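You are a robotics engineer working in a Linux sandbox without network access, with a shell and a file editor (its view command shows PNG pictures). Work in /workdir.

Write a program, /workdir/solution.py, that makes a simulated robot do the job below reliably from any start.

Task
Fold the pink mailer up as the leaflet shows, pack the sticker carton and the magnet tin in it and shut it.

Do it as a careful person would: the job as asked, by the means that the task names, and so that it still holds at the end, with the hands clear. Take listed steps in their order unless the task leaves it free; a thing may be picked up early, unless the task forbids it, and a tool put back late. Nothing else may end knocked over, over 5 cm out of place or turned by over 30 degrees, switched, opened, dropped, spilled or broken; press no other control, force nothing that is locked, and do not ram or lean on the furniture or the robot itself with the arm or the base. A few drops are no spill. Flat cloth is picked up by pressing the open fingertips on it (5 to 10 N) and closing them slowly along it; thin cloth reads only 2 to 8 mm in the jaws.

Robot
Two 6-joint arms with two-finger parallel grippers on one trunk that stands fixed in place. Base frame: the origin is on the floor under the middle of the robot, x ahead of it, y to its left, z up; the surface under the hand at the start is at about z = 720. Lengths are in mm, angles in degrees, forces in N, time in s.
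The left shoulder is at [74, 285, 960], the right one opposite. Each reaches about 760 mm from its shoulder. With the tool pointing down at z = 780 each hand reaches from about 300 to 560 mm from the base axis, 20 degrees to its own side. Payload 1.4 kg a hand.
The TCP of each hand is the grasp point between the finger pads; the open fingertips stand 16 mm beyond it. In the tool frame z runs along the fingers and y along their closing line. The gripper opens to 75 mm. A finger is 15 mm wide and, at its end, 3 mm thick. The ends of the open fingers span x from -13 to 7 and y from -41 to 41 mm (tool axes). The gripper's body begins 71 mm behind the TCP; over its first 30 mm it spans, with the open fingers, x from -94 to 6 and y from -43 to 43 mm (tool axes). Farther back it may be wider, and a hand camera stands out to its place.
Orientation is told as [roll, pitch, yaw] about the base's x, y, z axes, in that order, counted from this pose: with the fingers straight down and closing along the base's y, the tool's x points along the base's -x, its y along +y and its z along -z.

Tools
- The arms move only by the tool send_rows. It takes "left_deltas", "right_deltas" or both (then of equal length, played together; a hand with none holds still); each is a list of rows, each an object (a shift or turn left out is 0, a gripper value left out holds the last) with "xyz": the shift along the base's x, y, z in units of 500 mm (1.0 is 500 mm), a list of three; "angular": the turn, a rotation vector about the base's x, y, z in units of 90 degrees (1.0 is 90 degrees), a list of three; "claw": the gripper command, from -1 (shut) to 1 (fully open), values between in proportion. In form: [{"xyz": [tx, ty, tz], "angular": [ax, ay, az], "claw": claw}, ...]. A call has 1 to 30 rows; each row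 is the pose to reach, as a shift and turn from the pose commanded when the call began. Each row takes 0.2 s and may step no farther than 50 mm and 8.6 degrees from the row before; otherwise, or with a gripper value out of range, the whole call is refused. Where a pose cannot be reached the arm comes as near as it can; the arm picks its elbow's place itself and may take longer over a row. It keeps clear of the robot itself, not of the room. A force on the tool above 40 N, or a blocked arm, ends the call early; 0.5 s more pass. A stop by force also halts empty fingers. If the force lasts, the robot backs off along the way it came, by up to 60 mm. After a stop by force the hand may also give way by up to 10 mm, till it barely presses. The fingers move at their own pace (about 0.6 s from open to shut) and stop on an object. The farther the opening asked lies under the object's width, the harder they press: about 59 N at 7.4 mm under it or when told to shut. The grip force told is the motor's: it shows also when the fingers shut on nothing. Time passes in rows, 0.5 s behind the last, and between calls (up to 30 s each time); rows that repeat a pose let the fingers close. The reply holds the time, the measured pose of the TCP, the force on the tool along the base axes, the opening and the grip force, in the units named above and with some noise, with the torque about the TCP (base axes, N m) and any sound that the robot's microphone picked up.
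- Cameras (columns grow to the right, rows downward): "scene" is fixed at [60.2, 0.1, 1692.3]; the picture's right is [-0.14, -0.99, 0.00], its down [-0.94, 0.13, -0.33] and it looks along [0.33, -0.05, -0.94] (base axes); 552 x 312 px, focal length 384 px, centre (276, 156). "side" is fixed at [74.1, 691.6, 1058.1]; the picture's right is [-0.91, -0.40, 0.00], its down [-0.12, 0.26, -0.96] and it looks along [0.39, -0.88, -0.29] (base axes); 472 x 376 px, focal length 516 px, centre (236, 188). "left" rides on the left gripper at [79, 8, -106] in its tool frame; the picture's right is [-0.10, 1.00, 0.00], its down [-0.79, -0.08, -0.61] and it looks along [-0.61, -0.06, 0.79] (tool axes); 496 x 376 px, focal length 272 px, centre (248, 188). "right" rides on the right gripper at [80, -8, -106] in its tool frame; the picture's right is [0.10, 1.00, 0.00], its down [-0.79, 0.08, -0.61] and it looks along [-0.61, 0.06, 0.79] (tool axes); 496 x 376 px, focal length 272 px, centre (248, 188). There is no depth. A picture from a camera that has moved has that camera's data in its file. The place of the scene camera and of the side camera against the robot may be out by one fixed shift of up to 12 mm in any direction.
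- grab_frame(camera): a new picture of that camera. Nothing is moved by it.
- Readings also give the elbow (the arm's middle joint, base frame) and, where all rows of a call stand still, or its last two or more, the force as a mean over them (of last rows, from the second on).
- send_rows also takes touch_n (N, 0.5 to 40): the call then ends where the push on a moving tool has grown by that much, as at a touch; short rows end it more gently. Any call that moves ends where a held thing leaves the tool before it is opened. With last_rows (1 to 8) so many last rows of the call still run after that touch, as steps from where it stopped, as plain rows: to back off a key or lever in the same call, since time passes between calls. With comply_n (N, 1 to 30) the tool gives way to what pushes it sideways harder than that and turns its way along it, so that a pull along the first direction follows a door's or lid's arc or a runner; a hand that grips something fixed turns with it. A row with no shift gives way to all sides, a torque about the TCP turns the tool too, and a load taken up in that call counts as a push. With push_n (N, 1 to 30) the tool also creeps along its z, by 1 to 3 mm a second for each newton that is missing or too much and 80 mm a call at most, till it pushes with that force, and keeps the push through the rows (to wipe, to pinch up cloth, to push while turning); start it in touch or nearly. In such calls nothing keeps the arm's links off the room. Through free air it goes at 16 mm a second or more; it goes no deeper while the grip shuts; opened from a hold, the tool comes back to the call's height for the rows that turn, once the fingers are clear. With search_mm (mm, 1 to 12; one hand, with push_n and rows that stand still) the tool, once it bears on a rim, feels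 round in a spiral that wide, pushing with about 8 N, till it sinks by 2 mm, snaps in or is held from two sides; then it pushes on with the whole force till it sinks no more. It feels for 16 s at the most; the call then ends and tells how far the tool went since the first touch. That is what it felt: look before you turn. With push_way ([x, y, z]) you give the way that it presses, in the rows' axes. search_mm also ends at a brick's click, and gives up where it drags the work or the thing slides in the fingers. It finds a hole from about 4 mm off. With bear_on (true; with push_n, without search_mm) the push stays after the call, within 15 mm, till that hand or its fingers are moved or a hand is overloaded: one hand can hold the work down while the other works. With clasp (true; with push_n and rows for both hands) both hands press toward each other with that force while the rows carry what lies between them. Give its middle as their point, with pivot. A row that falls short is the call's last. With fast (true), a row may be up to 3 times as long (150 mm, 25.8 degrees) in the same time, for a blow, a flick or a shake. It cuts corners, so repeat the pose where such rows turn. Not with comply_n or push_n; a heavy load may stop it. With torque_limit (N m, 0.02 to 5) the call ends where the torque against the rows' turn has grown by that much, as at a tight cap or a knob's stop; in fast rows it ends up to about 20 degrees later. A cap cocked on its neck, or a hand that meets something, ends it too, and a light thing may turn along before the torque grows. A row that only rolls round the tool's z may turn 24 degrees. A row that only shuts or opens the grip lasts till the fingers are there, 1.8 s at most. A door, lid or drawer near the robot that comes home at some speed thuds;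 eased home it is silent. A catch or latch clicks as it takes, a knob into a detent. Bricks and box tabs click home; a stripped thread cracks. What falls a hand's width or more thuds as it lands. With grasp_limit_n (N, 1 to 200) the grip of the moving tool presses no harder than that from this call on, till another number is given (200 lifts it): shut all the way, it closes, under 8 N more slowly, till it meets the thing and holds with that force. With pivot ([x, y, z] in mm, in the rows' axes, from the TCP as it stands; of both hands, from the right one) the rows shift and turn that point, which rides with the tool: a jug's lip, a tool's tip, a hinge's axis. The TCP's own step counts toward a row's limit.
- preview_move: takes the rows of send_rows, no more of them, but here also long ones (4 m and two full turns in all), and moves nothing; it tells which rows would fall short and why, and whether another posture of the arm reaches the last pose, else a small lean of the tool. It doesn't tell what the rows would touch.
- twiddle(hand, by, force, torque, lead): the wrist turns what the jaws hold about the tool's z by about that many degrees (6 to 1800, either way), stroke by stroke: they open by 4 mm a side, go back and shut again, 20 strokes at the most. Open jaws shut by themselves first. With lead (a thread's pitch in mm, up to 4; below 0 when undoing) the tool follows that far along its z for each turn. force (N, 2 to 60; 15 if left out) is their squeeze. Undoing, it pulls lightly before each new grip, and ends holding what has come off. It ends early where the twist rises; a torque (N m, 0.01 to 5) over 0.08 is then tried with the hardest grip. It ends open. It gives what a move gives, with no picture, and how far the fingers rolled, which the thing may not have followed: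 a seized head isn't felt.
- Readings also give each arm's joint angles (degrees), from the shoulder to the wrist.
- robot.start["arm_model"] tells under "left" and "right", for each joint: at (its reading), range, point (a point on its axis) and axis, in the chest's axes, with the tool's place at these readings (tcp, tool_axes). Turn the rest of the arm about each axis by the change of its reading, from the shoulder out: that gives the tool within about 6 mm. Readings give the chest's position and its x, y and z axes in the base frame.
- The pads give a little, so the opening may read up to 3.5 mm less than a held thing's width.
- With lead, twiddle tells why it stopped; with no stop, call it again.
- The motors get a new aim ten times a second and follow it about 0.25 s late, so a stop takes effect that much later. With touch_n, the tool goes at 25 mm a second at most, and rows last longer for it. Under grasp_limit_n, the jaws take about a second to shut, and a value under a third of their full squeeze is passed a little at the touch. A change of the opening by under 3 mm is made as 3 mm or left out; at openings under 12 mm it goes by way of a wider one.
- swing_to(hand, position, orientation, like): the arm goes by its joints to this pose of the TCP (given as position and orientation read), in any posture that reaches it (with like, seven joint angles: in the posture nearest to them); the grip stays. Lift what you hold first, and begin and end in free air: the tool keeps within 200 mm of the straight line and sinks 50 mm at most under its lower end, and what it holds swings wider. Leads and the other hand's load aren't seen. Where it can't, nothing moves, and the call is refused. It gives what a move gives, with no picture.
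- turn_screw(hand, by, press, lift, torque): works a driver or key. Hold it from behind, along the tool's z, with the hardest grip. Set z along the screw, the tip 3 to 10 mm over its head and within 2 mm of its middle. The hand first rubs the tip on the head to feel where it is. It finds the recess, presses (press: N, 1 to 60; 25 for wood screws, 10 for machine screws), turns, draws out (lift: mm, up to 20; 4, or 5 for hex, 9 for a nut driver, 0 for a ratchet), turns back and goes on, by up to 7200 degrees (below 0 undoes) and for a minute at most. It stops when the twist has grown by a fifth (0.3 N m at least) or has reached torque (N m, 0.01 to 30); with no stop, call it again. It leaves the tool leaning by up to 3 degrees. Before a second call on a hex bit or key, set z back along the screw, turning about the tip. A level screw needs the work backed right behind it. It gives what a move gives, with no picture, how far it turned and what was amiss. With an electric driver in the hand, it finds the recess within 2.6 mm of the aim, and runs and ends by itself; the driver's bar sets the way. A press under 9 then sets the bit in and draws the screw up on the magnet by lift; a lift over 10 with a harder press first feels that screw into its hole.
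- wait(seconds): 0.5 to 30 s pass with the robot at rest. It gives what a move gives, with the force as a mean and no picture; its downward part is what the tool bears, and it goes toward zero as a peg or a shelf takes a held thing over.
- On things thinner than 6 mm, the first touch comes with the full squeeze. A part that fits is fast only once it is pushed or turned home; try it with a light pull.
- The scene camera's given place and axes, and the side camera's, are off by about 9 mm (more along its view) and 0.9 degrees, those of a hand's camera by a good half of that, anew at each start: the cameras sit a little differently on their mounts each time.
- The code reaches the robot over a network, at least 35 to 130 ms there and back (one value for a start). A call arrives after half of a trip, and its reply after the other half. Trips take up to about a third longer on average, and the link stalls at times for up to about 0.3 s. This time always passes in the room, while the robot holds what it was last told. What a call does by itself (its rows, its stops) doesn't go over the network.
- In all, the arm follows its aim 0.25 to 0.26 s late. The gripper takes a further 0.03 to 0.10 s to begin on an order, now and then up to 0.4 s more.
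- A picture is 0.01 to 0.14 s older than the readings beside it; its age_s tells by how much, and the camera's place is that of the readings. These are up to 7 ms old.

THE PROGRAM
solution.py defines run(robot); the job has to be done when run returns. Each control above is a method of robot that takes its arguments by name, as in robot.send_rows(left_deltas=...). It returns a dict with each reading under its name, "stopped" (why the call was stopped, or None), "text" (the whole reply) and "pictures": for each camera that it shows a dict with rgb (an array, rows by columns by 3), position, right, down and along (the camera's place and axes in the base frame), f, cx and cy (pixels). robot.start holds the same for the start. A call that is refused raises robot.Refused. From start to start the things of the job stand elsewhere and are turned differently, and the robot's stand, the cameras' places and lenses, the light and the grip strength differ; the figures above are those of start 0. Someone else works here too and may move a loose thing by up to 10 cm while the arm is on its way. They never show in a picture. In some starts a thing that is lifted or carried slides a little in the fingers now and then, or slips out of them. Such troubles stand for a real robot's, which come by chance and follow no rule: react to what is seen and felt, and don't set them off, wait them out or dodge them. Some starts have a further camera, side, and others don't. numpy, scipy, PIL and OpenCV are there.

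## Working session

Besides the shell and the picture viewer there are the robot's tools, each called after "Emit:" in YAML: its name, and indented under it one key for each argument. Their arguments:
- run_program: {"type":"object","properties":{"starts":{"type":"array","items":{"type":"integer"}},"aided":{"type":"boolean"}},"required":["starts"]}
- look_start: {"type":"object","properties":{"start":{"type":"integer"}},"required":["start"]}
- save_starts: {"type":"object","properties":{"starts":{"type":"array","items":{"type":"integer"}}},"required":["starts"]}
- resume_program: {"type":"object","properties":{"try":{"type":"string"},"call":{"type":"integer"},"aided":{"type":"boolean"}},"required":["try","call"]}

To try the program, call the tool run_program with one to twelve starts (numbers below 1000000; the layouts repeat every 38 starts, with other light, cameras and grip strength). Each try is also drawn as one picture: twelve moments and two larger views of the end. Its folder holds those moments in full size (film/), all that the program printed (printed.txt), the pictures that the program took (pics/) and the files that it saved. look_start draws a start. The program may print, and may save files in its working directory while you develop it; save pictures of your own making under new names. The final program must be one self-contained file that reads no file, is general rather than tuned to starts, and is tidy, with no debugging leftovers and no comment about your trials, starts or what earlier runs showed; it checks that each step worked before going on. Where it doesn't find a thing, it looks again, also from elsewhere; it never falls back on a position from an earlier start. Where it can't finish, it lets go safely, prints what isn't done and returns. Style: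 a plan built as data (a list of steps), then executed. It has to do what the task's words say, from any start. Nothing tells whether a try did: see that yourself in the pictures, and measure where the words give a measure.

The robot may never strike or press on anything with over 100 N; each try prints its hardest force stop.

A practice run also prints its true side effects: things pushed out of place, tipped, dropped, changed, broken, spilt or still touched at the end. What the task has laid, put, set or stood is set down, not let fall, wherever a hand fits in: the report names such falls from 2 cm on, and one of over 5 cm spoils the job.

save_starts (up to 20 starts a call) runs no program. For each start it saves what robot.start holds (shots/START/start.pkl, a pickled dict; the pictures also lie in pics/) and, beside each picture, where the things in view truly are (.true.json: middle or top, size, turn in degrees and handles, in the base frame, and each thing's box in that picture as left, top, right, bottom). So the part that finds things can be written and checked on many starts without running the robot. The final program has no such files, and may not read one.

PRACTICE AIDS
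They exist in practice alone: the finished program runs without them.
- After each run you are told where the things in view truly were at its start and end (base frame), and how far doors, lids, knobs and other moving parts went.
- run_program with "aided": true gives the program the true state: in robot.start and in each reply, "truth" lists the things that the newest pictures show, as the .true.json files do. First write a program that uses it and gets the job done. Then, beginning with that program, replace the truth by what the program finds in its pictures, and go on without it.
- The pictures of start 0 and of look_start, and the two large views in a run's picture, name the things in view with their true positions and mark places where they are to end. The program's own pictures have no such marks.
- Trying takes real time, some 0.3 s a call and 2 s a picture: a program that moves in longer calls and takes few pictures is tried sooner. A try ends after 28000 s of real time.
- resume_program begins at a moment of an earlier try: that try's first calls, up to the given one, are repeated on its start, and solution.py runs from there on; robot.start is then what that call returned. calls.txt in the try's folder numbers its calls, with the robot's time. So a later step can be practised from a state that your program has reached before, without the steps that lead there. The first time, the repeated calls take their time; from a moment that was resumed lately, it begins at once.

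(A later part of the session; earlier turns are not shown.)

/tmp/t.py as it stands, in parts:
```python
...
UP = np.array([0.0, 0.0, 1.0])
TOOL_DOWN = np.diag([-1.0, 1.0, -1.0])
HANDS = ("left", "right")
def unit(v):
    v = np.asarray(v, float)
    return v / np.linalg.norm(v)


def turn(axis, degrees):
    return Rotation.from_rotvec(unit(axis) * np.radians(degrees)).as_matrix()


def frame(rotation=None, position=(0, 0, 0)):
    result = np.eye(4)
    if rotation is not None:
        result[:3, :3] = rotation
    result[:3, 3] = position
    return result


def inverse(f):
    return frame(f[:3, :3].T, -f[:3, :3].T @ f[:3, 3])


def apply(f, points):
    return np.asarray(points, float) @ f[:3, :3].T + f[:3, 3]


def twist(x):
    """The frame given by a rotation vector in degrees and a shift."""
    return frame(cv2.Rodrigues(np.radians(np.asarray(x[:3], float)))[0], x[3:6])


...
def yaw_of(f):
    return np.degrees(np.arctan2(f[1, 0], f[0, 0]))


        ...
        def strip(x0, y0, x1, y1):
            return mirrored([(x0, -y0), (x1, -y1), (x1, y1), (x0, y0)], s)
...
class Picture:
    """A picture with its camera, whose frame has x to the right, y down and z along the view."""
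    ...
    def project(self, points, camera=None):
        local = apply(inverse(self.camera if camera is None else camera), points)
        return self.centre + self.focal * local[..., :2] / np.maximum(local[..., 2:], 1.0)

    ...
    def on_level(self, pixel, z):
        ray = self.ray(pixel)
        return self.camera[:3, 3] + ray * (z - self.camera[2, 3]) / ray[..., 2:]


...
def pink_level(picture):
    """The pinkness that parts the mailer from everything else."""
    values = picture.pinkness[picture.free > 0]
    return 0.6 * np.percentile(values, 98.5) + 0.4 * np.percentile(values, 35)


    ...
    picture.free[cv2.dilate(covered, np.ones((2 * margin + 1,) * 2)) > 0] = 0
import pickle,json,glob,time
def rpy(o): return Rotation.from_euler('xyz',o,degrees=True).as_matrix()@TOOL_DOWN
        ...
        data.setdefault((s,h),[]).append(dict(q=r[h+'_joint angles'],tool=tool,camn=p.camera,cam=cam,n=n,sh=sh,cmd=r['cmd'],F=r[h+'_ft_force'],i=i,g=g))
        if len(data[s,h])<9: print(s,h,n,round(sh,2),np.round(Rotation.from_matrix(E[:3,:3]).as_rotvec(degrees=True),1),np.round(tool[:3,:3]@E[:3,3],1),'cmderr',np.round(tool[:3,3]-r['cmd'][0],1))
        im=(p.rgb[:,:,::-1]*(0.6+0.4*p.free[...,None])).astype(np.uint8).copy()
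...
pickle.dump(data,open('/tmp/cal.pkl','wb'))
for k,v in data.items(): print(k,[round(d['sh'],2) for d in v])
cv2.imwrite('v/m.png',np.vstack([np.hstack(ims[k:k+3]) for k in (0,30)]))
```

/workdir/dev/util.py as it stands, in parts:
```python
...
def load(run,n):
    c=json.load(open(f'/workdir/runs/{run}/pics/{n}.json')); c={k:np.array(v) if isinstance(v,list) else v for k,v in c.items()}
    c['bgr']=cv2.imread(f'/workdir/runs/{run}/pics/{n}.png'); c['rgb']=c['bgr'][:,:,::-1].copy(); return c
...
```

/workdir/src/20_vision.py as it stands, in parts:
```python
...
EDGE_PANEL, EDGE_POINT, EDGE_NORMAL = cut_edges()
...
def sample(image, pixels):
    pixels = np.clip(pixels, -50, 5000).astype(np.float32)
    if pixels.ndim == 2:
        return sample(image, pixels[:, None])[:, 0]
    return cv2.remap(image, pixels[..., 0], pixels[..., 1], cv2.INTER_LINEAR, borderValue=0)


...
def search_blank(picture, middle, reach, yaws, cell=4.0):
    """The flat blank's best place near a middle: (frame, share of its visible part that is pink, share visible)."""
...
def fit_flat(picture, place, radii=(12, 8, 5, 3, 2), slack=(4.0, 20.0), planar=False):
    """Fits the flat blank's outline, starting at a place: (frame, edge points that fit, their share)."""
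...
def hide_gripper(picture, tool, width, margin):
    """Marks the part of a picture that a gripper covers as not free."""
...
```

View /workdir/v/m.png

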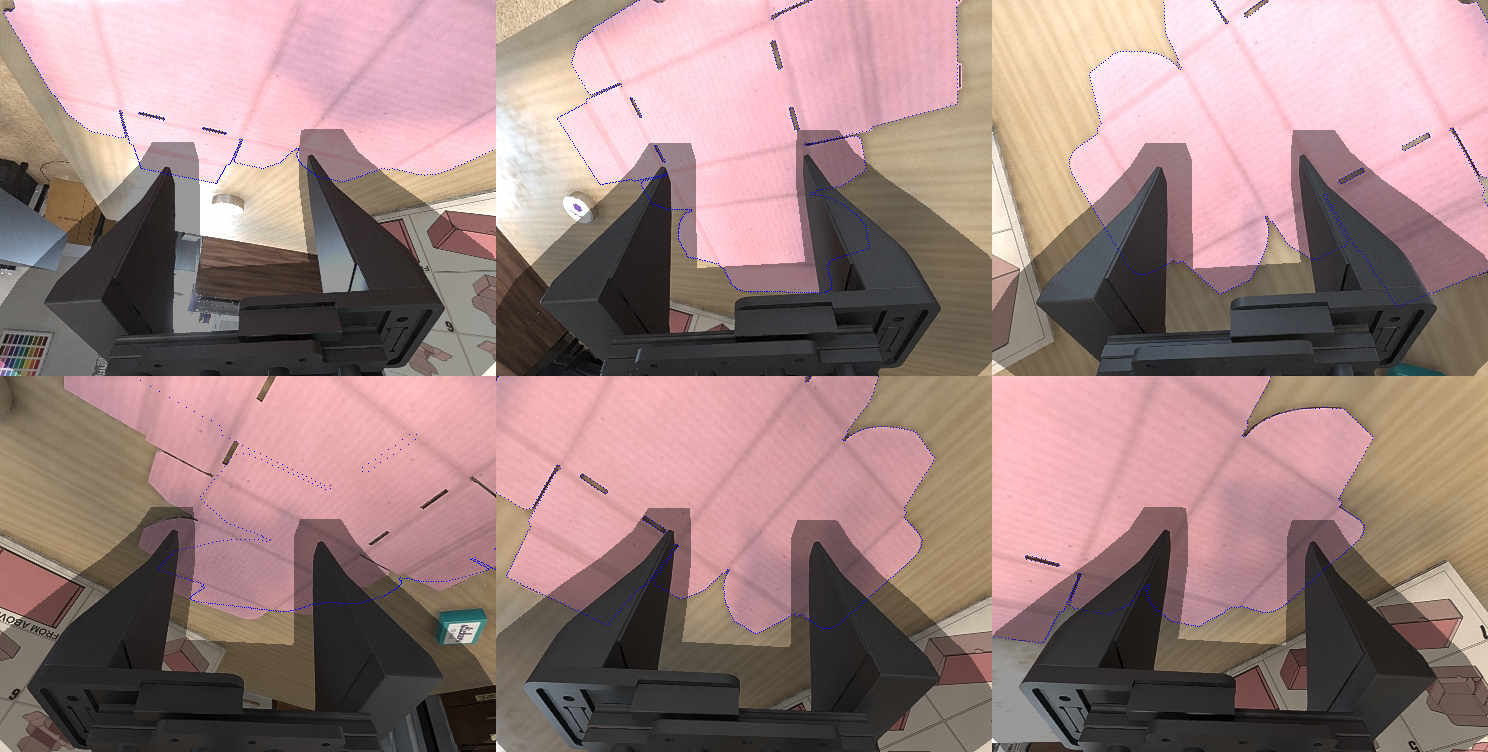

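```bash
cd /workdir; python3 - <<'E'
s=open('src/20_vision.py').read()
s=s.replace("return 0.6 * np.percentile(values, 98.5) + 0.4 * np.percentile(values, 35)","return np.percentile(values, 98.5) - 0.055")
open('src/20_vision.py','w').write(s)
t=open('/tmp/t.py').read()
t=t[t.index('import pickle,json'):].replace("if len(data[s,h])<9: print","if 0: print").replace("round(d['sh'],2)","round(float(d['sh']),2)")
open('dev/cal_a.py','w').write(t)
E
cat src/10_geometry.py src/20_vision.py dev/cal_a.py > /tmp/t.py; python3 /tmp/t.py
cat > dev/cal_b.py <<'E'
import pickle
data=pickle.load(open('/tmp/cal.pkl','rb'))
def chain(h,q):
    s=1 if h=='left' else -1
    F=frame(turn(UP,-s*q[0]),(60,300*s,960)); J=[(F[:3,3],-s*UP)]
    for shift,a in(((20,0,0),q[1]),((0,0,264),q[2]),((-60,0,245),q[3])):
        F=F@frame(turn((0,1,0),a),shift); J.append((F[:3,3],F[:3,1]))
    F=F@frame(turn((-s,0,0),q[4]-90),(0,0,74)); J.append((F[:3,3],-s*F[:3,0]))
    F=F@frame(turn((0,0,-s),q[5])); J.append((F[:3,3],-s*F[:3,2]))
    return F@frame(None,(44,0,166.3)),J
def grav(h,q):
    T,J=chain(h,q)
    pts=[(J[1][0]+J[2][0])/2,(J[2][0]+J[3][0])/2,J[3][0],J[4][0],apply(T,(-35,0,-100))]
    ms=[1.47,0.98,.47,.4,.7]; first=[0,0,1,2,3,4]
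    return np.array([sum(np.cross(p-J[j][0],[0,0,-9.81e-3*m])@J[j][1] for p,m in zip(pts[first[j]:],ms[first[j]:])) for j in range(6)])
for key,v in data.items():
    h=key[1]; v=[d for d in v if d['sh']>.58]
    for d in v:
        d['q6']=np.delete(d['q'],2); d['tau']=grav(h,d['q6']); d['mount']=inverse(d['tool'])@d['camn']
    print(key,len(v),'fk err',np.abs(np.array([chain(h,d['q6'])[0][:3,3]-d['tool'][:3,3] for d in v])).max())
    for name,use in(('off',[1,0,0]),('off+sag',[1,1,0]),('off+back',[1,0,1]),('all',[1,1,1])):
        def res(x,show=False):
            out=[]
            for d in v:
                dq=x[:6]+use[1]*x[12:18]*d['tau']+use[2]*x[18:24]*np.tanh(d['tau']/.03)
                T=chain(h,d['q6']+dq)[0]@inverse(chain(h,d['q6'])[0])@d['tool']
                cam=T@d['mount']@twist(x[6:12]); E=d['cam']@inverse(cam); tip=T[:3,3]
                out.append(np.r_[Rotation.from_matrix(E[:3,:3]).as_rotvec(degrees=True)*3,apply(E,tip)-tip])
            if show: return np.array(out)
            return np.r_[np.ravel(out),x[:6]/3,x[6:9]/.4,x[9:12]/4,x[12:]/2]
        r=least_squares(res,np.zeros(24),loss='soft_l1'); o=res(r.x,True)
        print(' ',name,'rms rot',np.round(o[:,:3].std(0)/3,2),'pos',np.round(o[:,3:].std(0),1))
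    print('   off',np.round(r.x[:6],2),'mount',np.round(r.x[6:12],1),'sag',np.round(r.x[12:18],2),'back',np.round(r.x[18:],2))
E
cat src/10_geometry.py dev/cal_b.py > /tmp/t.py; python3 /tmp/t.py
```

```text
(24, 'left') [0.64, 0.75, 0.76, 0.86, 0.22, 0.74, 0.18, 0.73, 0.72, 0.16, 0.78, 0.78, 0.87, 0.73, 0.69, 0.67, 0.7, 0.74, 0.6, 0.78, 0.79, 0.71, 0.17, 0.21, 0.7, 0.77, 0.72, 0.79]
(24, 'right') [0.93, 0.8, 0.81, 0.87, 0.91, 0.77, 0.81, 0.93, 0.95, 0.97, 0.87, 0.88, 0.86, 0.78, 0.89, 0.81, 0.78, 0.91, 0.75, 0.81, 0.9, 0.8, 0.79, 0.84, 0.85, 0.78, 0.89, 0.8]
(4, 'left') [0.72, 0.82, 0.72, 0.78, 0.75, 0.77, 0.78, 0.6, 0.72, 0.78, 0.73, 0.77, 0.71, 0.69, 0.75, 0.11, 0.64, 0.84, 0.77, 0.65, 0.67, 0.71, 0.65, 0.64, 0.69, 0.67, 0.9, 0.72]
(4, 'right') [0.71, 0.66, 0.72, 0.88, 0.79, 0.74, 0.66, 0.73, 0.7, 0.73, 0.75, 0.8, 0.73, 0.67, 0.7, 0.76, 0.78, 0.78, 0.68, 0.88, 0.68, 0.75, 0.78, 0.62, 0.86, 0.76, 0.84, 0.78]
(24, 'left') 23 fk err 0.5101335775815414
  off rms rot [0.37 0.35 0.24] pos [2.3 3.  1.4]
  off+sag rms rot [0.61 0.25 0.24] pos [1.4 2.5 0.9]
  off+back rms rot [0.48 0.28 0.21] pos [1.9 2.7 1.4]
  all rms rot [0.61 0.25 0.21] pos [1.4 2.4 1. ]
   off [-1.41  2.32 -2.65  5.32  1.23  0.87] mount [-0.7  0.1 -0.   3.6 -4.6 -2.9] sag [ 0.   -0.08 -0.04  1.19 -3.3  -0.05] back [-0.    0.89 -0.98  0.17  0.13  0.39]
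(24, 'right') 28 fk err 0.685334193626062
  off rms rot [0.11 0.17 0.15] pos [0.9 1.1 0.6]
  off+sag rms rot [0.11 0.15 0.15] pos [0.8 0.9 0.5]
  off+back rms rot [0.11 0.11 0.15] pos [0.8 1.  0.6]
  all rms rot [0.12 0.12 0.15] pos [0.7 0.9 0.5]
   off [ 0.74 -0.44 -0.06  0.05  2.98  2.14] mount [-0.3  0.2  0.2 -0.4 -3.2 -2.3] sag [-0.    0.05  0.01  0.58 -0.84  0.06] back [-0.   -0.19 -0.03  0.13  0.19  0.04]
(4, 'left') 27 fk err 0.8122748449339952
  off rms rot [0.13 0.1  0.16] pos [0.7 1.3 0.8]
  off+sag rms rot [0.12 0.1  0.16] pos [0.7 1.2 0.6]
  off+back rms rot [0.12 0.1  0.16] pos [0.7 1.3 0.8]
  all rms rot [0.13 0.09 0.16] pos [0.7 1.2 0.6]
   off [-0.03 -0.22 -0.08 -0.35  0.63  2.94] mount [-0.1  0.1  0.   0.3 -2.7 -2. ] sag [ 0.    0.02  0.16  0.35 -0.34 -0.07] back [-0.   -0.1  -0.03 -0.16  0.12  0.01]
(4, 'right') 28 fk err 0.7127435115595233
  off rms rot [0.19 0.13 0.15] pos [1.1 1.2 0.9]
  off+sag rms rot [0.2  0.19 0.15] pos [0.7 1.1 0.9]
  off+back rms rot [0.19 0.16 0.15] pos [1.  1.2 0.9]
  all rms rot [0.21 0.18 0.14] pos [0.7 1.1 0.9]
   off [ 0.08  0.25 -0.78  1.36  0.77 -0.92] mount [ 0.1 -0.1 -0.1  0.6 -6.7  2.7] sag [-0.    0.    0.04  1.   -0.55  0.08] back [ 0.    0.11 -0.34 -0.09  0.07 -0.  ]
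```

```bash
cd /workdir; cat >> dev/cal_b.py <<'E'
    if key==(24,'left'):
        for d,e in zip(v,o): print(np.round(d['q6']),np.round(d['tau'][1:],2),d['n'],np.round(e,1))
E
cat src/10_geometry.py dev/cal_b.py > /tmp/t.py; python3 /tmp/t.py | sed -n 7,29p
```

```text
[ 40.  28. 108.  17.  69. -24.] [ 8.77  4.79  0.5   0.12 -0.01] 196 [-1.8 -0.2  0.1  0.3  6.6  0.3]
[30. 29. 95. 54. 70. 15.] [ 8.9   4.76 -0.03  0.17 -0.02] 241 [ 2.8 -0.1 -0.4 -0.2  0.5  1.1]
[21. 38. 96. 36. 57. 86.] [ 9.82  4.6   0.19  0.3  -0.01] 194 [ 3.3  0.8 -0.9 -2.1 -3.2  0.2]
[ 39.  52.  63.  73. 104.  91.] [ 1.151e+01  4.830e+00 -1.700e-01 -5.000e-02  1.000e-02] 208 [-0.6  0.7  0.9  2.5 -3.5  1.3]
[35. 44. 72. 69. 88. 58.] [10.72  4.85 -0.14  0.06  0.  ] 263 [ 1.2  0.6  0.6  2.  -1.5  1.8]
[14. 46. 87. 42. 49. 24.] [10.58  4.47  0.03  0.32 -0.04] 205 [ 2.8  1.6 -0.6  0.7 -3.6  0.2]
[36. 68. 40. 66. 81. 23.] [ 1.303e+01  5.160e+00  8.000e-02  1.000e-01 -1.000e-02] 165 [ 1.1  1.4  0.4  0.8 -2.5 -1.9]
[ 31.  30. 100.  37.  75.  52.] [ 9.06  4.82  0.24  0.16 -0.02] 231 [ 0.7  0.  -0.1 -0.4 -0.1  0.4]
[ 46.  37.  85.  44. 104.   6.] [ 1.02e+01  5.10e+00  2.50e-01 -1.00e-01  1.00e-02] 186 [-2.7 -0.3 -0.5  0.2 -0.1 -1.4]
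[ 52.  53.  73.  69.  92. -53.] [ 1.116e+01  4.350e+00 -3.600e-01 -6.000e-02 -1.000e-02] 160 [2.7 0.  0.9 2.9 1.7 0.9]
[ 28.  39.  91.  34.  62. -46.] [ 1.021e+01  4.870e+00  2.900e-01  1.700e-01 -1.000e-02] 200 [ 0.6  0.5 -0.6 -0.5 -1.5  0. ]
[36. 51. 70. 51. 76. -6.] [ 1.159e+01  4.970e+00  1.100e-01  1.000e-01 -1.000e-02] 197 [-0.1  0.4 -0.   2.6  0.5  0.8]
[36. 48. 64. 63. 77. 14.] [ 1.146e+01  5.090e+00  4.000e-02  1.100e-01 -1.000e-02] 269 [-0.1  0.1 -1.   1.4 -2.4 -0.5]
[43. 46. 61. 69. 84. 58.] [ 1.124e+01  5.140e+00  5.000e-02  1.000e-01 -1.000e-02] 254 [ 0.9  0.3  0.7  2.1  0.7 -0.9]
[ 19.   7. 133.   8.  66. -24.] [ 5.75  4.68  0.59  0.14 -0.01] 335 [-2.6 -1.1 -1.3 -0.1 -1.3 -1.6]
[40. 55. 62. 54. 78.  1.] [ 1.207e+01  5.120e+00  1.400e-01  1.000e-01 -1.000e-02] 155 [0.7 1.  0.1 2.2 0.2 1.1]
[34. 37. 93. 26. 77. -3.] [ 1.013e+01  5.000e+00  4.400e-01  9.000e-02 -1.000e-02] 214 [-1.4  0.1 -0.1 -1.4 -1.5 -0.4]
[ 48.  29. 102.  26.  98.  16.] [ 9.06  4.99  0.44 -0.04  0.  ] 266 [-3.3 -0.2 -1.3 -1.3  3.1 -1.1]
[43. 35. 91. 46. 84. 56.] [ 9.75  4.86  0.14  0.09 -0.01] 177 [ 1.2 -2.   0.1 -1.6  1.6  0.1]
[ 10.  20. 118.  30.  51. -70.] [ 7.31  4.43  0.22  0.24 -0.  ] 399 [-0.   0.1 -1.   0.5 -3.3 -0.6]
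[ 32.  26. 114.  17.  72. -24.] [ 8.27  4.55  0.43  0.11 -0.01] 285 [-1.8 -0.3 -0.5  0.2  2.3  0.6]
[ 32.  37.  97.  28.  60. -31.] [ 9.88  4.76  0.34  0.19 -0.01] 222 [ 0.   0.4 -0.3  0.5  2.6  0.5]
[ 48.  45.  76.  55. 106.  56.] [ 1.097e+01  4.920e+00  5.000e-02 -8.000e-02  1.000e-02] 229 [-1.7 -0.6 -0.4  1.   0.8 -0.9]
```

```bash
cd /workdir; python3 - <<'E'
s=open('dev/cal_b.py').read()
s=s[:s.index('for key,v in data.items()')]
s+='''
def chain2(h,q,e):
    s=1 if h=='left' else -1
    def tw(k): return twist(np.r_[e[k],0,0,0])
    F=frame(None,(60,300*s,960))@tw(0)@frame(turn(UP,-s*q[0]))
    for k,(shift,a) in enumerate((((20,0,0),q[1]),((0,0,264),q[2]),((-60,0,245),q[3]))):
        F=F@frame(None,shift)@tw(k+1)@frame(turn((0,1,0),a))
    F=F@frame(None,(0,0,74))@tw(4)@frame(turn((-s,0,0),q[4]-90))@tw(5)@frame(turn((0,0,-s),q[5]))
    return F@frame(None,(44,0,166.3))
np.set_printoptions(suppress=True,linewidth=200)
for key,v in data.items():
    h=key[1]; v=[d for d in v if d['sh']>.58]
    for d in v:
        d['q6']=np.delete(d['q'],2); d['tau']=grav(h,d['q6']); d['mount']=inverse(d['tool'])@d['camn']; d['fix']=inverse(chain(h,d['q6'])[0])@d['tool']
    qm=np.mean([d['q6'] for d in v],0)
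    print(key)
    for name,use in(('off+xy',[0,0,0]),('+geo',[1,0,0]),('+lin',[0,1,0]),('+toolrot',[0,0,1])):
        def res(x,show=False):
            out=[]
            for d in v:
                dq=x[:6]+use[1]*x[12:18]*(d['q6']-qm)/57
                T=twist(np.r_[0,0,0,x[18:20],0])@chain2(h,d['q6']+dq,use[0]*x[20:38].reshape(6,3))@d['fix']@twist(np.r_[use[2]*x[38:41],0,0,0])
                cam=T@d['mount']@twist(x[6:12]); E=d['cam']@inverse(cam); tip=T[:3,3]
                out.append(np.r_[Rotation.from_matrix(E[:3,:3]).as_rotvec(degrees=True)*3,apply(E,tip)-tip])
            if show: return np.array(out)
            return np.r_[np.ravel(out),x[:6]/3,x[6:9]/.4,x[9:12]/4,x[12:18]/4,x[18:20],x[20:]/2]
        r=least_squares(res,np.zeros(41),loss='soft_l1',max_nfev=15); o=res(r.x,True)
        print(' ',name,'rms rot',np.round(o[:,:3].std(0)/3,2),'pos',np.round(o[:,3:].std(0),1),'off',np.round(r.x[:6],1),np.round(r.x[20:38] if use[0] else r.x[12:18] if use[1] else r.x[38:],1))
'''
open('dev/cal_c.py','w').write(s)
E
cat src/10_geometry.py dev/cal_c.py > /tmp/t.py; time python3 /tmp/t.py
```

```text
(24, 'left')
  off+xy rms rot [0.24 0.19 0.21] pos [1.2 1.5 1. ] off [-0.1  0.2  0.4  3.4  1.   2. ] [0. 0. 0.]
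  +geo rms rot [0.24 0.18 0.16] pos [1.2 1.3 0.8] off [-0.1  0.8  0.1  3.1  0.5  1.6] [-0.  -0.7  0.  -0.   0.4  0.1 -0.1  0.  -0.1  0.1  1.1  0.1 -0.2 -1.1  0.1 -0.2  0.3 -0.7]
  +lin rms rot [0.29 0.17 0.19] pos [1.1 1.1 0.8] off [-0.4  0.9 -0.4  3.7  0.9  1.7] [-1.  -0.4 -0.6 -0.9 -0.   0.1]
  +toolrot rms rot [0.24 0.19 0.21] pos [1.2 1.5 0.9] off [-0.1  0.3  0.4  3.4  1.   1. ] [-0.  -0.8 -1.1]
(24, 'right')
  off+xy rms rot [0.11 0.17 0.15] pos [0.8 1.  0.6] off [ 0.6  0.1  0.2 -0.1  2.9  2. ] [0. 0. 0.]
  +geo rms rot [0.16 0.14 0.14] pos [0.7 0.8 0.5] off [ 0.8  0.1  0.2 -0.1  1.6  1.5] [-0.2 -0.4  0.3  0.2  0.1 -0.1  0.3  0.1 -0.2  0.1 -0.   0.   0.6 -0.  -0.   0.6  0.   0.6]
  +lin rms rot [0.11 0.13 0.17] pos [0.8 0.8 0.5] off [0.7 0.1 0.1 0.  3.  2. ] [-0.4 -0.2 -0.4 -0.5 -0.1  0. ]
  +toolrot rms rot [0.12 0.16 0.15] pos [0.8 1.  0.6] off [ 0.6  0.1  0.1 -0.   2.9  1.4] [-0.4 -0.4  0.6]
(4, 'left')
  off+xy rms rot [0.13 0.1  0.16] pos [0.7 1.3 0.8] off [-0.   0.   0.5 -0.3  0.7  2.9] [0. 0. 0.]
  +geo rms rot [0.12 0.1  0.18] pos [0.6 1.  0.6] off [0.2 0.5 0.1 0.5 0.4 2.3] [-0.  -0.6 -0.1 -0.3  0.2  0.2 -0.3  0.1  0.  -0.1  0.2 -0.  -0.2 -1.1  0.4 -0.2  0.1 -0.9]
  +lin rms rot [0.11 0.1  0.16] pos [0.8 1.1 0.7] off [-0.1 -0.1  0.8 -0.4  0.7  2.9] [-0.1 -0.3 -0.5 -0.3 -0.2  0. ]
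  +toolrot rms rot [0.13 0.1  0.16] pos [0.7 1.3 0.8] off [-0.   0.   0.5 -0.3  0.7  2.1] [-0.1 -0.2 -0.9]
(4, 'right')
  off+xy rms rot [0.19 0.13 0.15] pos [0.6 1.  0.9] off [ 0.3 -0.   0.2  1.   0.8 -0.8] [0. 0. 0.]
  +geo rms rot [0.19 0.12 0.14] pos [0.5 1.  0.6] off [ 0.3  0.1  0.1  0.5  0.4 -0.5] [-0.3 -0.2  0.1  0.3  0.   0.1 -0.1  0.  -0.1  0.   0.2 -0.   0.2  0.3  0.1  0.2 -0.1 -0.2]
  +lin rms rot [0.19 0.12 0.14] pos [0.6 1.  0.9] off [ 0.3 -0.1  0.1  1.1  0.8 -0.8] [ 0.1 -0.1 -0.1 -0.3 -0.   0. ]
  +toolrot rms rot [0.19 0.13 0.15] pos [0.6 1.  0.9] off [ 0.3 -0.   0.2  1.   0.8 -0.6] [ 0.1 -0.  -0.2]
real	1m4.132s
user	1m16.908s
sys	0m0.209s
```

```bash
cd /workdir
cat >> src/20_vision.py <<'E'


FINGERTIP_MARK = np.array([5.0, 38.7, 16.0])


def find_fingertips(picture, tool):
    """The pixels of the two open fingers' foremost points, or None."""
    grey = cv2.GaussianBlur(picture.rgb.max(2), (0, 0), 0.7)
    found = []
    for side in (-1, 1):
        u, v = np.round(picture.project(apply(tool, FINGERTIP_MARK * [1, side, 1]))).astype(int)
        patch = cv2.resize(grey[v - 35:v + 60, u - 45:u + 45], None, fx=4, fy=4, interpolation=cv2.INTER_LINEAR)
        dark, light = np.percentile(patch[-60:], 15), np.percentile(patch[:120], 30)
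        _, labels, stats, _ = cv2.connectedComponentsWithStats((patch < (dark + light) / 2).astype(np.uint8))
        if light < 1.6 * dark or len(stats) < 2:
            return None
        rows, columns = np.nonzero(labels == 1 + np.argmax(stats[1:, cv2.CC_STAT_AREA]))
        top = rows < rows.min() + 8
        if rows.min() < 8 or np.ptp(columns[top]) > 45:
            return None
        found.append(np.array([u - 45 + columns[top].mean() / 4 - 0.375, v - 35 + rows.min() / 4 - 0.5]))
    return np.array(found)
E
cat src/10_geometry.py src/20_vision.py > /tmp/t.py; cat >> /tmp/t.py <<'E'
import pickle
def rpy(o): return Rotation.from_euler('xyz',o,degrees=True).as_matrix()@TOOL_DOWN
acc=[]
for s in range(38):
    d=pickle.load(open(f'shots/{s}/start.pkl','rb'))
    for h in HANDS:
        p=Picture(d['pictures'][h]); tool=frame(rpy(d[h+'_orientation']),d[h+'_position'])
        t=find_fingertips(p,tool)
        if t is None: continue
        p.camera=inverse(tool)@p.camera
        P=p.on_level(t,16); acc.append(P[:,:2].ravel())
acc=np.array(acc); print(len(acc),acc.mean(0),acc.std(0),np.mean(acc[:,3]-acc[:,1]),np.std(acc[:,3]-acc[:,1]),np.std(acc[:,2]-acc[:,0]))
for s in(24,4):
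    L=pickle.load(open(f'runs/005_start{s}/log.pkl','rb')); A={}
    for i,r in enumerate(L):
        if 'hand' not in r: continue
        h=r['hand']; p=Picture(L[i+1]['pictures'][h]); tool=frame(rpy(r[h+'_orientation']),r[h+'_position'])
        t=find_fingertips(p,tool)
        if t is not None: A.setdefault(h,[]).append(t.ravel())
    for h in A: print(s,h,len(A[h]),np.median(A[h],0).round(1),np.std(A[h],0).round(2))
E
python3 /tmp/t.py
```

```text
73 [  5.31850258 -40.20521158   5.34672541  39.74323426] [4.30348004 3.82123475 4.57675488 5.0531487 ] 79.94844584315882 5.022034904464039 1.1109328466577288
24 left 26 [166.3 166.5 310.6 154.2] [0.09 0.11 6.77 3.85]
24 right 28 [173.5 153.5 320.5 165.2] [7.2  3.06 0.11 0.15]
4 left 27 [171.1 170.2 319.1 156. ] [10.91  3.35  0.09  0.2 ]
4 right 25 [171.6 160.8 322.9 172.8] [0.05 0.17 8.17 1.46]
```

```bash
cd /workdir; sed -i 's/FINGERTIP_MARK = np.array(\[5.0, 38.7, 16.0\])/FINGERTIP_MARK = np.array([5.3, 39.7, 16.0])/' src/20_vision.py
cat > src/30_arms.py <<'E'

# ---------------------------------------------------------------- the arms

JOINT_RANGE = np.array([[-148, 173], [-88, 118], [20, 175], [-88, 88], [2, 178], [-118, 118]], float)
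UPPER_ARM, FOREARM, FOREARM_RISE, WRIST = 264.0, 245.0, 60.0, 74.0
WRIST_TO_TCP = np.array([44.0, 0.0, 166.3])
TIP = np.array([0.5, 0.0, 16.0])
FULL_WIDTH = 75.0


class Trouble(Exception):
    """A step that could not be done."""


def spin(axis, degrees):
    """A turn about one of the three coordinate axes."""
    c, s = np.cos(np.radians(degrees)), np.sin(np.radians(degrees))
    i, j = (axis + 1) % 3, (axis + 2) % 3
    rotation = np.eye(3)
    rotation[i, i], rotation[i, j], rotation[j, i], rotation[j, j] = c, -s, s, c
    return rotation


def arm_links(side, q):
    """The frames of turret, upper arm, forearm, wrist, hand and tool; side is 1 on the left and -1 on the right."""
    steps = (((60, 300 * side, 960), 2, -side * q[0]), ((20, 0, 0), 1, q[1]), ((0, 0, UPPER_ARM), 1, q[2]),
             ((-FOREARM_RISE, 0, FOREARM), 1, q[3]), ((0, 0, WRIST), 0, side * (90 - q[4])))
    links = [np.eye(4)]
    for shift, axis, angle in steps:
        links.append(links[-1] @ frame(spin(axis, angle), shift))
    roll = spin(2, -side * q[5])
    return links[1:] + [links[-1] @ frame(roll, roll @ WRIST_TO_TCP)]


def arm_joints(side, tool):
    """The joint angles that put the tool there, or None beyond the arm's length."""
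    x, z = tool[:3, 0], tool[:3, 2]
    wrist = apply(tool, -WRIST_TO_TCP) - (60, 300 * side, 960)
    heading = np.arctan2(wrist[1], wrist[0])
    out, across = np.array([np.cos(heading), np.sin(heading), 0]), np.array([-np.sin(heading), np.cos(heading), 0])
    pitch = np.arctan2(z @ out, z[2]) % (2 * np.pi)
    inward = np.cos(pitch) * out - np.sin(pitch) * UP
    roll = np.arctan2(np.cross(z, inward) @ x, inward @ x)
    r, h = wrist @ out - WRIST * np.sin(pitch) - 20, wrist[2] - WRIST * np.cos(pitch)
    a, b, d = UPPER_ARM, np.hypot(FOREARM, FOREARM_RISE), np.hypot(r, h)
    if not 60 < d < a + b:
        return None
    shoulder = np.arctan2(r, h) - np.arccos((a * a + d * d - b * b) / (2 * a * d))
    elbow = np.pi - np.arccos((a * a + b * b - d * d) / (2 * a * b)) + np.arctan2(FOREARM_RISE, FOREARM)
    return np.degrees([-side * heading, shoulder, elbow, pitch - shoulder - elbow,
                       np.pi / 2 + side * np.arcsin(np.clip(z @ across, -1, 1)), -side * roll])


def tool_at(tip, pointing, camera_side):
    """The tool's frame with the middle of the fingertips at a point."""
    z = unit(pointing)
    x = unit(camera_side - z * np.dot(camera_side, z))
    rotation = np.column_stack([x, np.cross(z, x), z])
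    return frame(rotation, tip - rotation @ TIP)


def shifted(f, shift):
    return frame(f[:3, :3], f[:3, 3] + shift)


def between(a, b, share):
    rotation = cv2.Rodrigues(cv2.Rodrigues(b[:3, :3] @ a[:3, :3].T)[0] * share)[0] @ a[:3, :3]
    return frame(rotation, a[:3, 3] + share * (b[:3, 3] - a[:3, 3]))


def apart(a, b):
    """The distance and the angle between two frames."""
    cosine = (np.trace(b[:3, :3] @ a[:3, :3].T) - 1) / 2
    return np.linalg.norm(b[:3, 3] - a[:3, 3]), np.degrees(np.arccos(np.clip(cosine, -1, 1)))


class Arm:
    """One arm: what it reads, what it was told, and how the truth differs from both."""

    def __init__(self, name, start):
        self.name, self.side = name, 1 if name == "left" else -1
        self.offsets = np.zeros(6)
        self.read(start)
        self.command, self.opening = self.reading, FULL_WIDTH
        self.mount = inverse(self.reading) @ Picture(start["pictures"][name]).camera

    def read(self, reply):
        rotation = Rotation.from_euler("xyz", reply[self.name + "_orientation"], degrees=True).as_matrix()
        self.reading = frame(rotation @ TOOL_DOWN, reply[self.name + "_position"])
        self.width = reply[self.name + "_width"]
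        self.force = np.array(reply[self.name + "_ft_force"])

    def offset(self, tool, offsets):
        q = arm_joints(self.side, tool)
        return tool if q is None else arm_links(self.side, q + offsets)[-1]

    @property
    def pose(self):
        return self.offset(self.reading, self.offsets)

    @property
    def aim(self):
        return self.offset(self.command, self.offsets)

    @property
    def tip(self):
        return apply(self.pose, TIP)

    def margin(self, tool):
        """How many degrees the joints stay inside their ranges at a true pose."""
        q = arm_joints(self.side, tool)
        if q is None:
            return -90.0
        q = q - self.offsets
        return min((q - JOINT_RANGE[:, 0]).min(), (JOINT_RANGE[:, 1] - q).min())


class Rig:
    """Moves the hands along true poses and takes pictures with true camera places."""

    def __init__(self, robot):
        self.robot = robot
        self.arms = {name: Arm(name, robot.start) for name in HANDS}
        self.scene_fix = np.eye(4)

    def take(self, reply):
        for arm in self.arms.values():
            arm.read(reply)
        return reply

    def move(self, paths, step=40.0, swing=8.0, hold=0, **options):
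        """Plays {hand: [pose or (pose, opening), ...]} together. Tells why it stopped early, or None."""
        legs = max(len(path) for path in paths.values())
        now = {name: (self.arms[name].aim, self.arms[name].opening) for name in paths}
        rows = {name: [] for name in paths}
        for leg in range(legs):
            goals = {name: path[min(leg, len(path) - 1)] for name, path in paths.items()}
            goals = {name: goal if isinstance(goal, tuple) else (goal, now[name][1]) for name, goal in goals.items()}
            gaps = np.array([apart(now[name][0], goals[name][0]) for name in paths])
            count = max(1, int(np.ceil((gaps / (step, swing)).max() - 1e-3)))
            for name in paths:
                (a, open_a), (b, open_b) = now[name], goals[name]
                rows[name] += [(between(a, b, share), open_a + share * (open_b - open_a))
                               for share in np.arange(1, count + 1) / count]
            now = goals
        for name in paths:
            rows[name] += rows[name][-1:] * hold
            if min(self.arms[name].margin(pose) for pose, _ in rows[name]) < -3:
                raise Trouble(f"the {name} hand cannot reach")
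        for first in range(0, len(rows[name]), 30):
            stopped = self.send({name: rows[name][first:first + 30] for name in paths}, options)
            if stopped:
                return stopped
        return None

    def send(self, rows, options):
        deltas, ends = {}, {}
        for name, poses in rows.items():
            arm = self.arms[name]
            deltas[name + "_deltas"] = []
            for pose, opening in poses:
                goal = arm.offset(pose, -arm.offsets)
                swing = Rotation.from_matrix(goal[:3, :3] @ arm.command[:3, :3].T).as_rotvec(degrees=True)
                deltas[name + "_deltas"].append({"xyz": ((goal[:3, 3] - arm.command[:3, 3]) / 500).tolist(),
                                                 "angular": (swing / 90).tolist(),
                                                 "claw": float(np.clip(2 * opening / FULL_WIDTH - 1, -1, 1))})
            ends[name] = (goal, opening)
        reply = self.take(self.robot.send_rows(**deltas, **options))
        for name, (goal, opening) in ends.items():
            arm = self.arms[name]
            arm.command, arm.opening = arm.reading if reply["stopped"] or "push_n" in options else goal, opening
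        return reply["stopped"]

    def settle(self, goals, within=0.8, tries=3):
        """Trims the commands of hands in free air till they truly stand at their goals."""
        for _ in range(tries):
            errors = {name: goal[:3, 3] - self.arms[name].pose[:3, 3] for name, goal in goals.items()}
            errors = {name: error for name, error in errors.items() if np.linalg.norm(error) > within}
            if not errors:
                break
            self.move({name: [frame(goals[name][:3, :3], self.arms[name].aim[:3, 3] + error)]
                       for name, error in errors.items()})

    def look(self, name):
        picture = Picture(self.robot.grab_frame(camera=name)["pictures"][name])
        if name in self.arms:
            picture.camera = self.arms[name].pose @ self.arms[name].mount
            hide_gripper(picture, self.arms[name].pose, self.arms[name].width, 6)
        else:
            picture.camera = self.scene_fix @ picture.camera
        return picture
E
cat > src/40_calibrate.py <<'E'

# ---------------------------------------------------------------- calibration

BLANK_MIDDLE = np.array([0.0, 60.0, CARD])
PARKED = {"left": tool_at(np.array([290.0, 380.0, 930.0]), -UP, (-1, 0, 0)),
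          "right": tool_at(np.array([290.0, -380.0, 930.0]), -UP, (-1, 0, 0))}


def viewpoints(arm, target):
    """Poses of different lean and roll from which the hand's camera looks at a point."""
    heading = np.degrees(np.arctan2(target[1] - 300 * arm.side, target[0] - 60))
    poses = []
    for lean, sway, roll in ((10, 0, 0), (5, 20, 55), (25, 20, -10), (25, -20, 10), (5, -20, -55)):
        for extra in range(0, 40, 5):
            rotation = spin(2, heading) @ spin(1, -lean - extra) @ spin(0, sway) @ TOOL_DOWN @ spin(2, roll)
            camera = target - rotation @ unit([-0.33, 0, 0.94]) * (270 + extra)
            pose = frame(rotation, camera - rotation @ arm.mount[:3, 3])
            if arm.margin(pose) > 10 and pose[0, 3] > 240:
                poses.append(pose)
                break
    return poses


def fit_arms(rig, views, tips, place):
    """Fits joint offsets, camera mounts and the blank's place to outline and fingertip sightings."""
    mounts = {name: arm.mount for name, arm in rig.arms.items()}
    spread = np.array([0.35, 0.35, 0.5, 2.5, 2.5, 2.5, 0.35, 0.35, 0.35, 4, 4, 4])
    marks = FINGERTIP_MARK * [[1, -1, 1], [1, 1, 1]]

    def unpack(x):
        parts = {name: x[12 * k:12 * k + 12] * spread for k, name in enumerate(HANDS)}
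        return ({name: part[:6] for name, part in parts.items()},
                {name: mounts[name] @ twist(part[6:]) for name, part in parts.items()},
                place @ twist([0, 0, x[24], x[25], x[26], x[27]]))

    def misfit(x):
        offsets, mount, blank = unpack(x)
        errors = [x[:24], [x[27] / 0.3]]
        for name, reading, picture, points, pixels in views:
            camera = rig.arms[name].offset(reading, offsets[name]) @ mount[name]
            errors.append((picture.project(apply(blank, points), camera) - pixels).ravel() / 1.5)
        for name, (picture, pixels) in tips.items():
            errors.append((picture.project(marks, mount[name]) - pixels).ravel() / 0.5)
        return np.concatenate(errors)

    result = least_squares(misfit, np.zeros(28), loss="soft_l1")
    offsets, mount, blank = unpack(result.x)
    for name, arm in rig.arms.items():
        arm.offsets, arm.mount = offsets[name], mount[name]
    return shifted(blank, (0, 0, TABLE_Z - blank[2, 3])), float(np.sqrt(np.mean(result.fun ** 2)))


def sight_blank(picture, guess):
    """Fits the flat blank in a picture whose camera may be some degrees off; None if it doesn't fit."""
    rough, _, _ = search_blank(picture, guess[:2, 3], 70, yaw_of(guess) + np.arange(-9, 10, 3))
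    fits = []
    for start, radii in ((rough, (16, 12, 8, 5, 3, 2)), (rough, (28, 20, 12, 8, 5, 3, 2)), (guess, (28, 20, 12, 8, 5, 3, 2))):
        fits.append(fit_flat(picture, start, radii))
        if fits[-1][2] > 0.6:
            break
    place, count, share = max(fits, key=lambda fit: fit[2])
    return place if share > 0.5 and count > 100 else None


def calibrate(rig, guess):
    """Looks at the flat blank from several sides with each hand; gives the blank's true place."""
    views, tips = [], {}
    for name, arm in rig.arms.items():
        sightings = []
        for pose in viewpoints(arm, apply(guess, BLANK_MIDDLE)):
            rig.move({name: [pose]}, hold=1)
            picture = rig.look(name)
            hide_gripper(picture, arm.pose, arm.width, 18)
            sightings.append(find_fingertips(picture, arm.pose))
            place = sight_blank(picture, guess)
            if place is not None:
                points = np.column_stack([EDGE_POINT, np.full(len(EDGE_POINT), CARD)])
                points = points[sample(picture.free, picture.project(apply(place, points))) > 0.99]
                points = points[np.linspace(0, len(points) - 1, 12).astype(int)]
                views.append((name, arm.reading, picture, points, picture.project(apply(place, points))))
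        sightings = [pixels for pixels in sightings if pixels is not None]
        if sum(view[0] == name for view in views) < 3 or not sightings:
            raise Trouble(f"the {name} camera does not make out the blank")
        tips[name] = (picture, np.median(sightings, 0))
        rig.move({name: [PARKED[name]]})
    place, misfit = fit_arms(rig, views, tips, guess)
    print("calibrated", len(views), round(misfit, 2), [(np.round(a.offsets, 1), np.round(a.mount[:3, 3], 1)) for a in rig.arms.values()])
    return place
E
cat > dev/harness.py <<'E'

# ================================================================ DEV HARNESS
import pickle, os, time, traceback
np.set_printoptions(suppress=True, linewidth=200, precision=1)
class Spy:
    def __init__(s, robot, n=0):
        s._r=robot; s.start=robot.start; s.n=n; s.log=[]; s.Refused=robot.Refused; s.truth=None; s.last=robot.start; s.verbose=False
    def __getattr__(s,name):
        f=getattr(s._r,name)
        def call(**k):
            r=f(**k); s.n+=1
            if 'truth' in r: s.truth=r['truth']
            if 'time_s' in r: s.last=r
            s.log.append((s.n,name,k,r))
            if r.get('stopped'): print('   [%d] stopped: %s'%(s.n,r['stopped']))
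            if 'time_s' in r:
                extra=[l for l in r['text'].split('\n') if not l.startswith(('time_s','left_','right_','chest','left joints','right joints','stopped'))]
                if extra: print('   [%d]'%s.n,extra)
            return r
        return call
def truth_angles(spy):
    T={t['name'].replace('pink mailer','').strip():t for t in (spy.truth or [])}
    sh=lambda n:''.join(w[0] for w in n.split())
    m=T.get('')
    return (f"box {m['centre']} yaw {m['yaw']} tilt {m['tilt']} " if m else '')+' '.join(f"{sh(n)}={t['now']:.0f}" for n,t in sorted(T.items()) if 'now' in t)
def checkpoint(spy,state,tag):
    rig=state.rig if hasattr(state,'rig') else state['rig']
    r=rig.robot; rig.robot=None
    pickle.dump((spy.n,state),open(f'ck_{spy.n:04d}.pkl','wb')); rig.robot=r
    print(f'== checkpoint {spy.n} {tag} t={spy.last["time_s"]}')
def restore(robot,path):
    n,state=pickle.load(open('/workdir/runs/'+path,'rb')); spy=Spy(robot,n)
    (state.rig if hasattr(state,'rig') else state['rig']).robot=spy
    return spy,state
def st(rig,box,h,tag=''):
    a=rig.arms[h]; I=inverse(box)
    print(f'[{rig.robot.n}]',tag,h,'tip',apply(I,a.tip),'aim',apply(I,apply(a.aim,TIP)),'F',I[:3,:3]@a.force,'w',a.width)
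def snap(rig,tag='',cams=('scene',)):
    for c in cams: rig.robot.grab_frame(camera=c)
    print(f'[{rig.robot.n}]',tag,truth_angles(rig.robot))
E
cat > dev/build.sh <<'E'
#!/bin/bash
# build.sh [experiment file]: dev build ; no argument: final build
cd /workdir
if [ -n "$1" ]; then cat src/*.py dev/harness.py $1 > solution.py; else cat src/*.py > solution.py; fi
python3 -c "import ast;ast.parse(open('solution.py').read())"
E
chmod +x dev/build.sh
cat > dev/e4.py <<'E'
def run(robot):
    spy=Spy(robot); rig=Rig(spy)
    rig.move({h:[PARKED[h]] for h in HANDS})
    p=rig.look('scene'); g,_,_=search_blank(p,(400,-50),330,np.arange(0,360,5),cell=6); g,_,_=fit_flat(p,g,(5,3,2),planar=True)
    box=calibrate(rig,g); print(box[:3,3],yaw_of(box),truth_angles(spy))
    checkpoint(spy,dict(rig=rig,box=box),'cal')
    B=lambda tip,z,x: box@tool_at(np.array(tip,float),z,np.array(x,float))
    for h,s in(('left',-1),('right',1)):
        for tip in([s*240,0,0],[s*30,0,0]):
            T=B(np.add(tip,[0,0,15]),(0,0,-1),(0,-1,0))
            rig.move({h:[(shifted(T,(0,0,60)),0),T]}); st(rig,box,h,'arrive')
            for k in range(3): rig.settle({h:T},0.3,1); st(rig,box,h,'settle')
            rig.move({h:[shifted(rig.arms[h].aim,(0,0,-30))]},step=2,touch_n=5); st(rig,box,h,'touch')
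            for k in range(4):
                rig.move({h:[shifted(rig.arms[h].aim,(0,0,-2))]},hold=2); st(rig,box,h,'press')
            rig.move({h:[shifted(T,(0,0,60))]}); st(rig,box,h,'up')
        rig.move({h:[PARKED[h]]})
    print(spy.log[-1][3]['text'])
E
dev/build.sh dev/e4.py
```

```text
(no output)
```

Emit:
run_program:
  starts: [24]
  aided: true

```text
start 24: the program crashed; ended at 37 s after 24 calls; force stops 0; side effects: none; picture: runs/006_start24/film.png
truly, at the start (base frame, mm): pink mailer middle [320.0, -9.0, 721.0], turned -87.0 degrees; sticker carton middle [391.0, 304.0, 728.0], turned 54.0 degrees; pink mailer inside top [324.0, -9.0, 723.0], turned -87.0 degrees; magnet tin middle [417.0, -287.0, 728.0], turned 41.0 degrees; pink mailer left outer wall middle [314.0, 114.0, 721.0], turned to -0.0 degrees (shut 90.0, open 0.0); pink mailer left wall top middle [312.0, 147.0, 721.0], turned to 0.0 degrees (shut 90.0, open 0.0); pink mailer left inner wall middle [310.0, 179.0, 721.0], turned to 0.0 degrees (shut 90.0, open 0.0); pink mailer left back ear middle [399.0, 110.0, 721.0], turned to 0.0 degrees (shut 90.0, open 0.0); pink mailer left front ear middle [230.0, 101.0, 721.0], turned to -0.0 degrees (shut 90.0, open 0.0); pink mailer back wall middle [406.0, -5.0, 721.0], turned to -0.0 degrees (shut 90.0, open 0.0); pink mailer front wall middle [235.0, -14.0, 721.0], turned to 0.0 degrees (shut 90.0, open 0.0); pink mailer left lid wing middle [486.0, 103.0, 721.0], turned to 0.0 degrees (shut 90.0, open 0.0); pink mailer lid middle [490.0, 0.0, 721.0], turned to -0.0 degrees (shut 90.0, open 0.0); pink mailer right outer wall middle [327.0, -132.0, 721.0], turned to -0.0 degrees (shut 90.0, open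 0.0); pink mailer right back ear middle [411.0, -119.0, 721.0], turned to 0.0 degrees (shut 90.0, open 0.0); pink mailer right front ear middle [242.0, -128.0, 721.0], turned to -0.0 degrees (shut 90.0, open 0.0)
truly, at the end (base frame, mm): pink mailer middle [320.0, -9.0, 721.0], turned -87.0 degrees; sticker carton middle [391.0, 304.0, 728.0], turned 54.0 degrees; pink mailer inside top [324.0, -9.0, 723.0], turned -87.0 degrees; magnet tin middle [417.0, -287.0, 728.0], turned 41.0 degrees; pink mailer right inner wall middle [330.0, -197.0, 721.0], turned to 0.0 degrees (shut 90.0, open 0.0); pink mailer left inner wall middle [310.0, 179.0, 721.0], turned to 0.0 degrees (shut 90.0, open 0.0); pink mailer right wall top middle [328.0, -165.0, 721.0], turned to 0.0 degrees (shut 90.0, open 0.0); pink mailer left wall top middle [312.0, 147.0, 721.0], turned to 0.0 degrees (shut 90.0, open 0.0); pink mailer right outer wall middle [327.0, -132.0, 721.0], turned to -0.0 degrees (shut 90.0, open 0.0); pink mailer right front ear middle [242.0, -128.0, 721.0], turned to -0.0 degrees (shut 90.0, open 0.0); pink mailer left outer wall middle [314.0, 114.0, 721.0], turned to -0.0 degrees (shut 90.0, open 0.0); pink mailer left front ear middle [230.0, 101.0, 721.0], turned to -0.0 degrees (shut 90.0, open 0.0); pink mailer left back ear middle [399.0, 110.0, 721.0], turned to 0.0 degrees (shut 90.0, open 0.0); pink mailer right back ear middle [411.0, -119.0, 721.0], turned to 0.0 degrees (shut 90.0, open 0.0); pink mailer left lid wing middle [486.0, 103.0, 721.0], turned to 0.0 degrees (shut 90.0, open 0.0); pink mailer right lid wing middle [497.0, -104.0, 721.0], turned to 0.0 degrees (shut 90.0, open 0.0)
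truly, parts that move: pink mailer left outer wall turns from 90 (shut) to 0 (open) degrees: -0 at the start, -0 to -0 on the way, -0 at the end; pink mailer left wall top turns from 90 (shut) to 0 (open) degrees: 0 at the start, 0 to 0 on the way, 0 at the end; pink mailer left inner wall turns from 90 (shut) to 0 (open) degrees: 0 at the start, 0 to 0 on the way, 0 at the end; pink mailer left back ear turns from 90 (shut) to 0 (open) degrees: 0 at the start, 0 to 0 on the way, 0 at the end; pink mailer left front ear turns from 90 (shut) to 0 (open) degrees: -0 at the start, -0 to -0 on the way, -0 at the end; pink mailer back wall turns from 90 (shut) to 0 (open) degrees: -0 at the start, -0 to -0 on the way, -0 at the end; pink mailer front wall turns from 90 (shut) to 0 (open) degrees: 0 at the start, 0 to 0 on the way, 0 at the end; pink mailer left lid wing turns from 90 (shut) to 0 (open) degrees: 0 at the start, 0 to 0 on the way, 0 at the end
calibrated 10 0.67 [(array([-1.3, -0.1,  1.3,  2.8,  0.7,  2.4]), array([  84.2,   12.3, -109.1])), (array([ 2.3, -0.3,  0.9, -0.4,  2.8,  2.3]), array([  82.5,   -8.7, -108.7]))]
[309.4  -4.4 720. ] -85.52611996512353 box [320.0, -9.0, 721.0] yaw -87.0 tilt 0 lbe=0 lfe=-0 liw=0 llw=0 low=-0 lwt=0 rbe=0 rfe=-0 riw=0 rlw=0 row=-0 rwt=0
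Traceback (most recent call last):
  File "solution.py", line 644, in run
    checkpoint(spy,dict(rig=rig,box=box),'cal')
    ~~~~~~~~~~^^^^^^^^^^^^^^^^^^^^^^^^^^^^^^^^^
  File "solution.py", line 627, in checkpoint
    pickle.dump((spy.n,state),open(f'ck_{spy.n:04d}.pkl','wb')); rig.robot=r
    ~~~~~~~~~~~^^^^^^^^^^^^^^^^^^^^^^^^^^^^^^^^^^^^^^^^^^^^^^^^
_pickle.PicklingError: Can't pickle <class '<run_path>.Rig'>: import of module '<run_path>' failed
```

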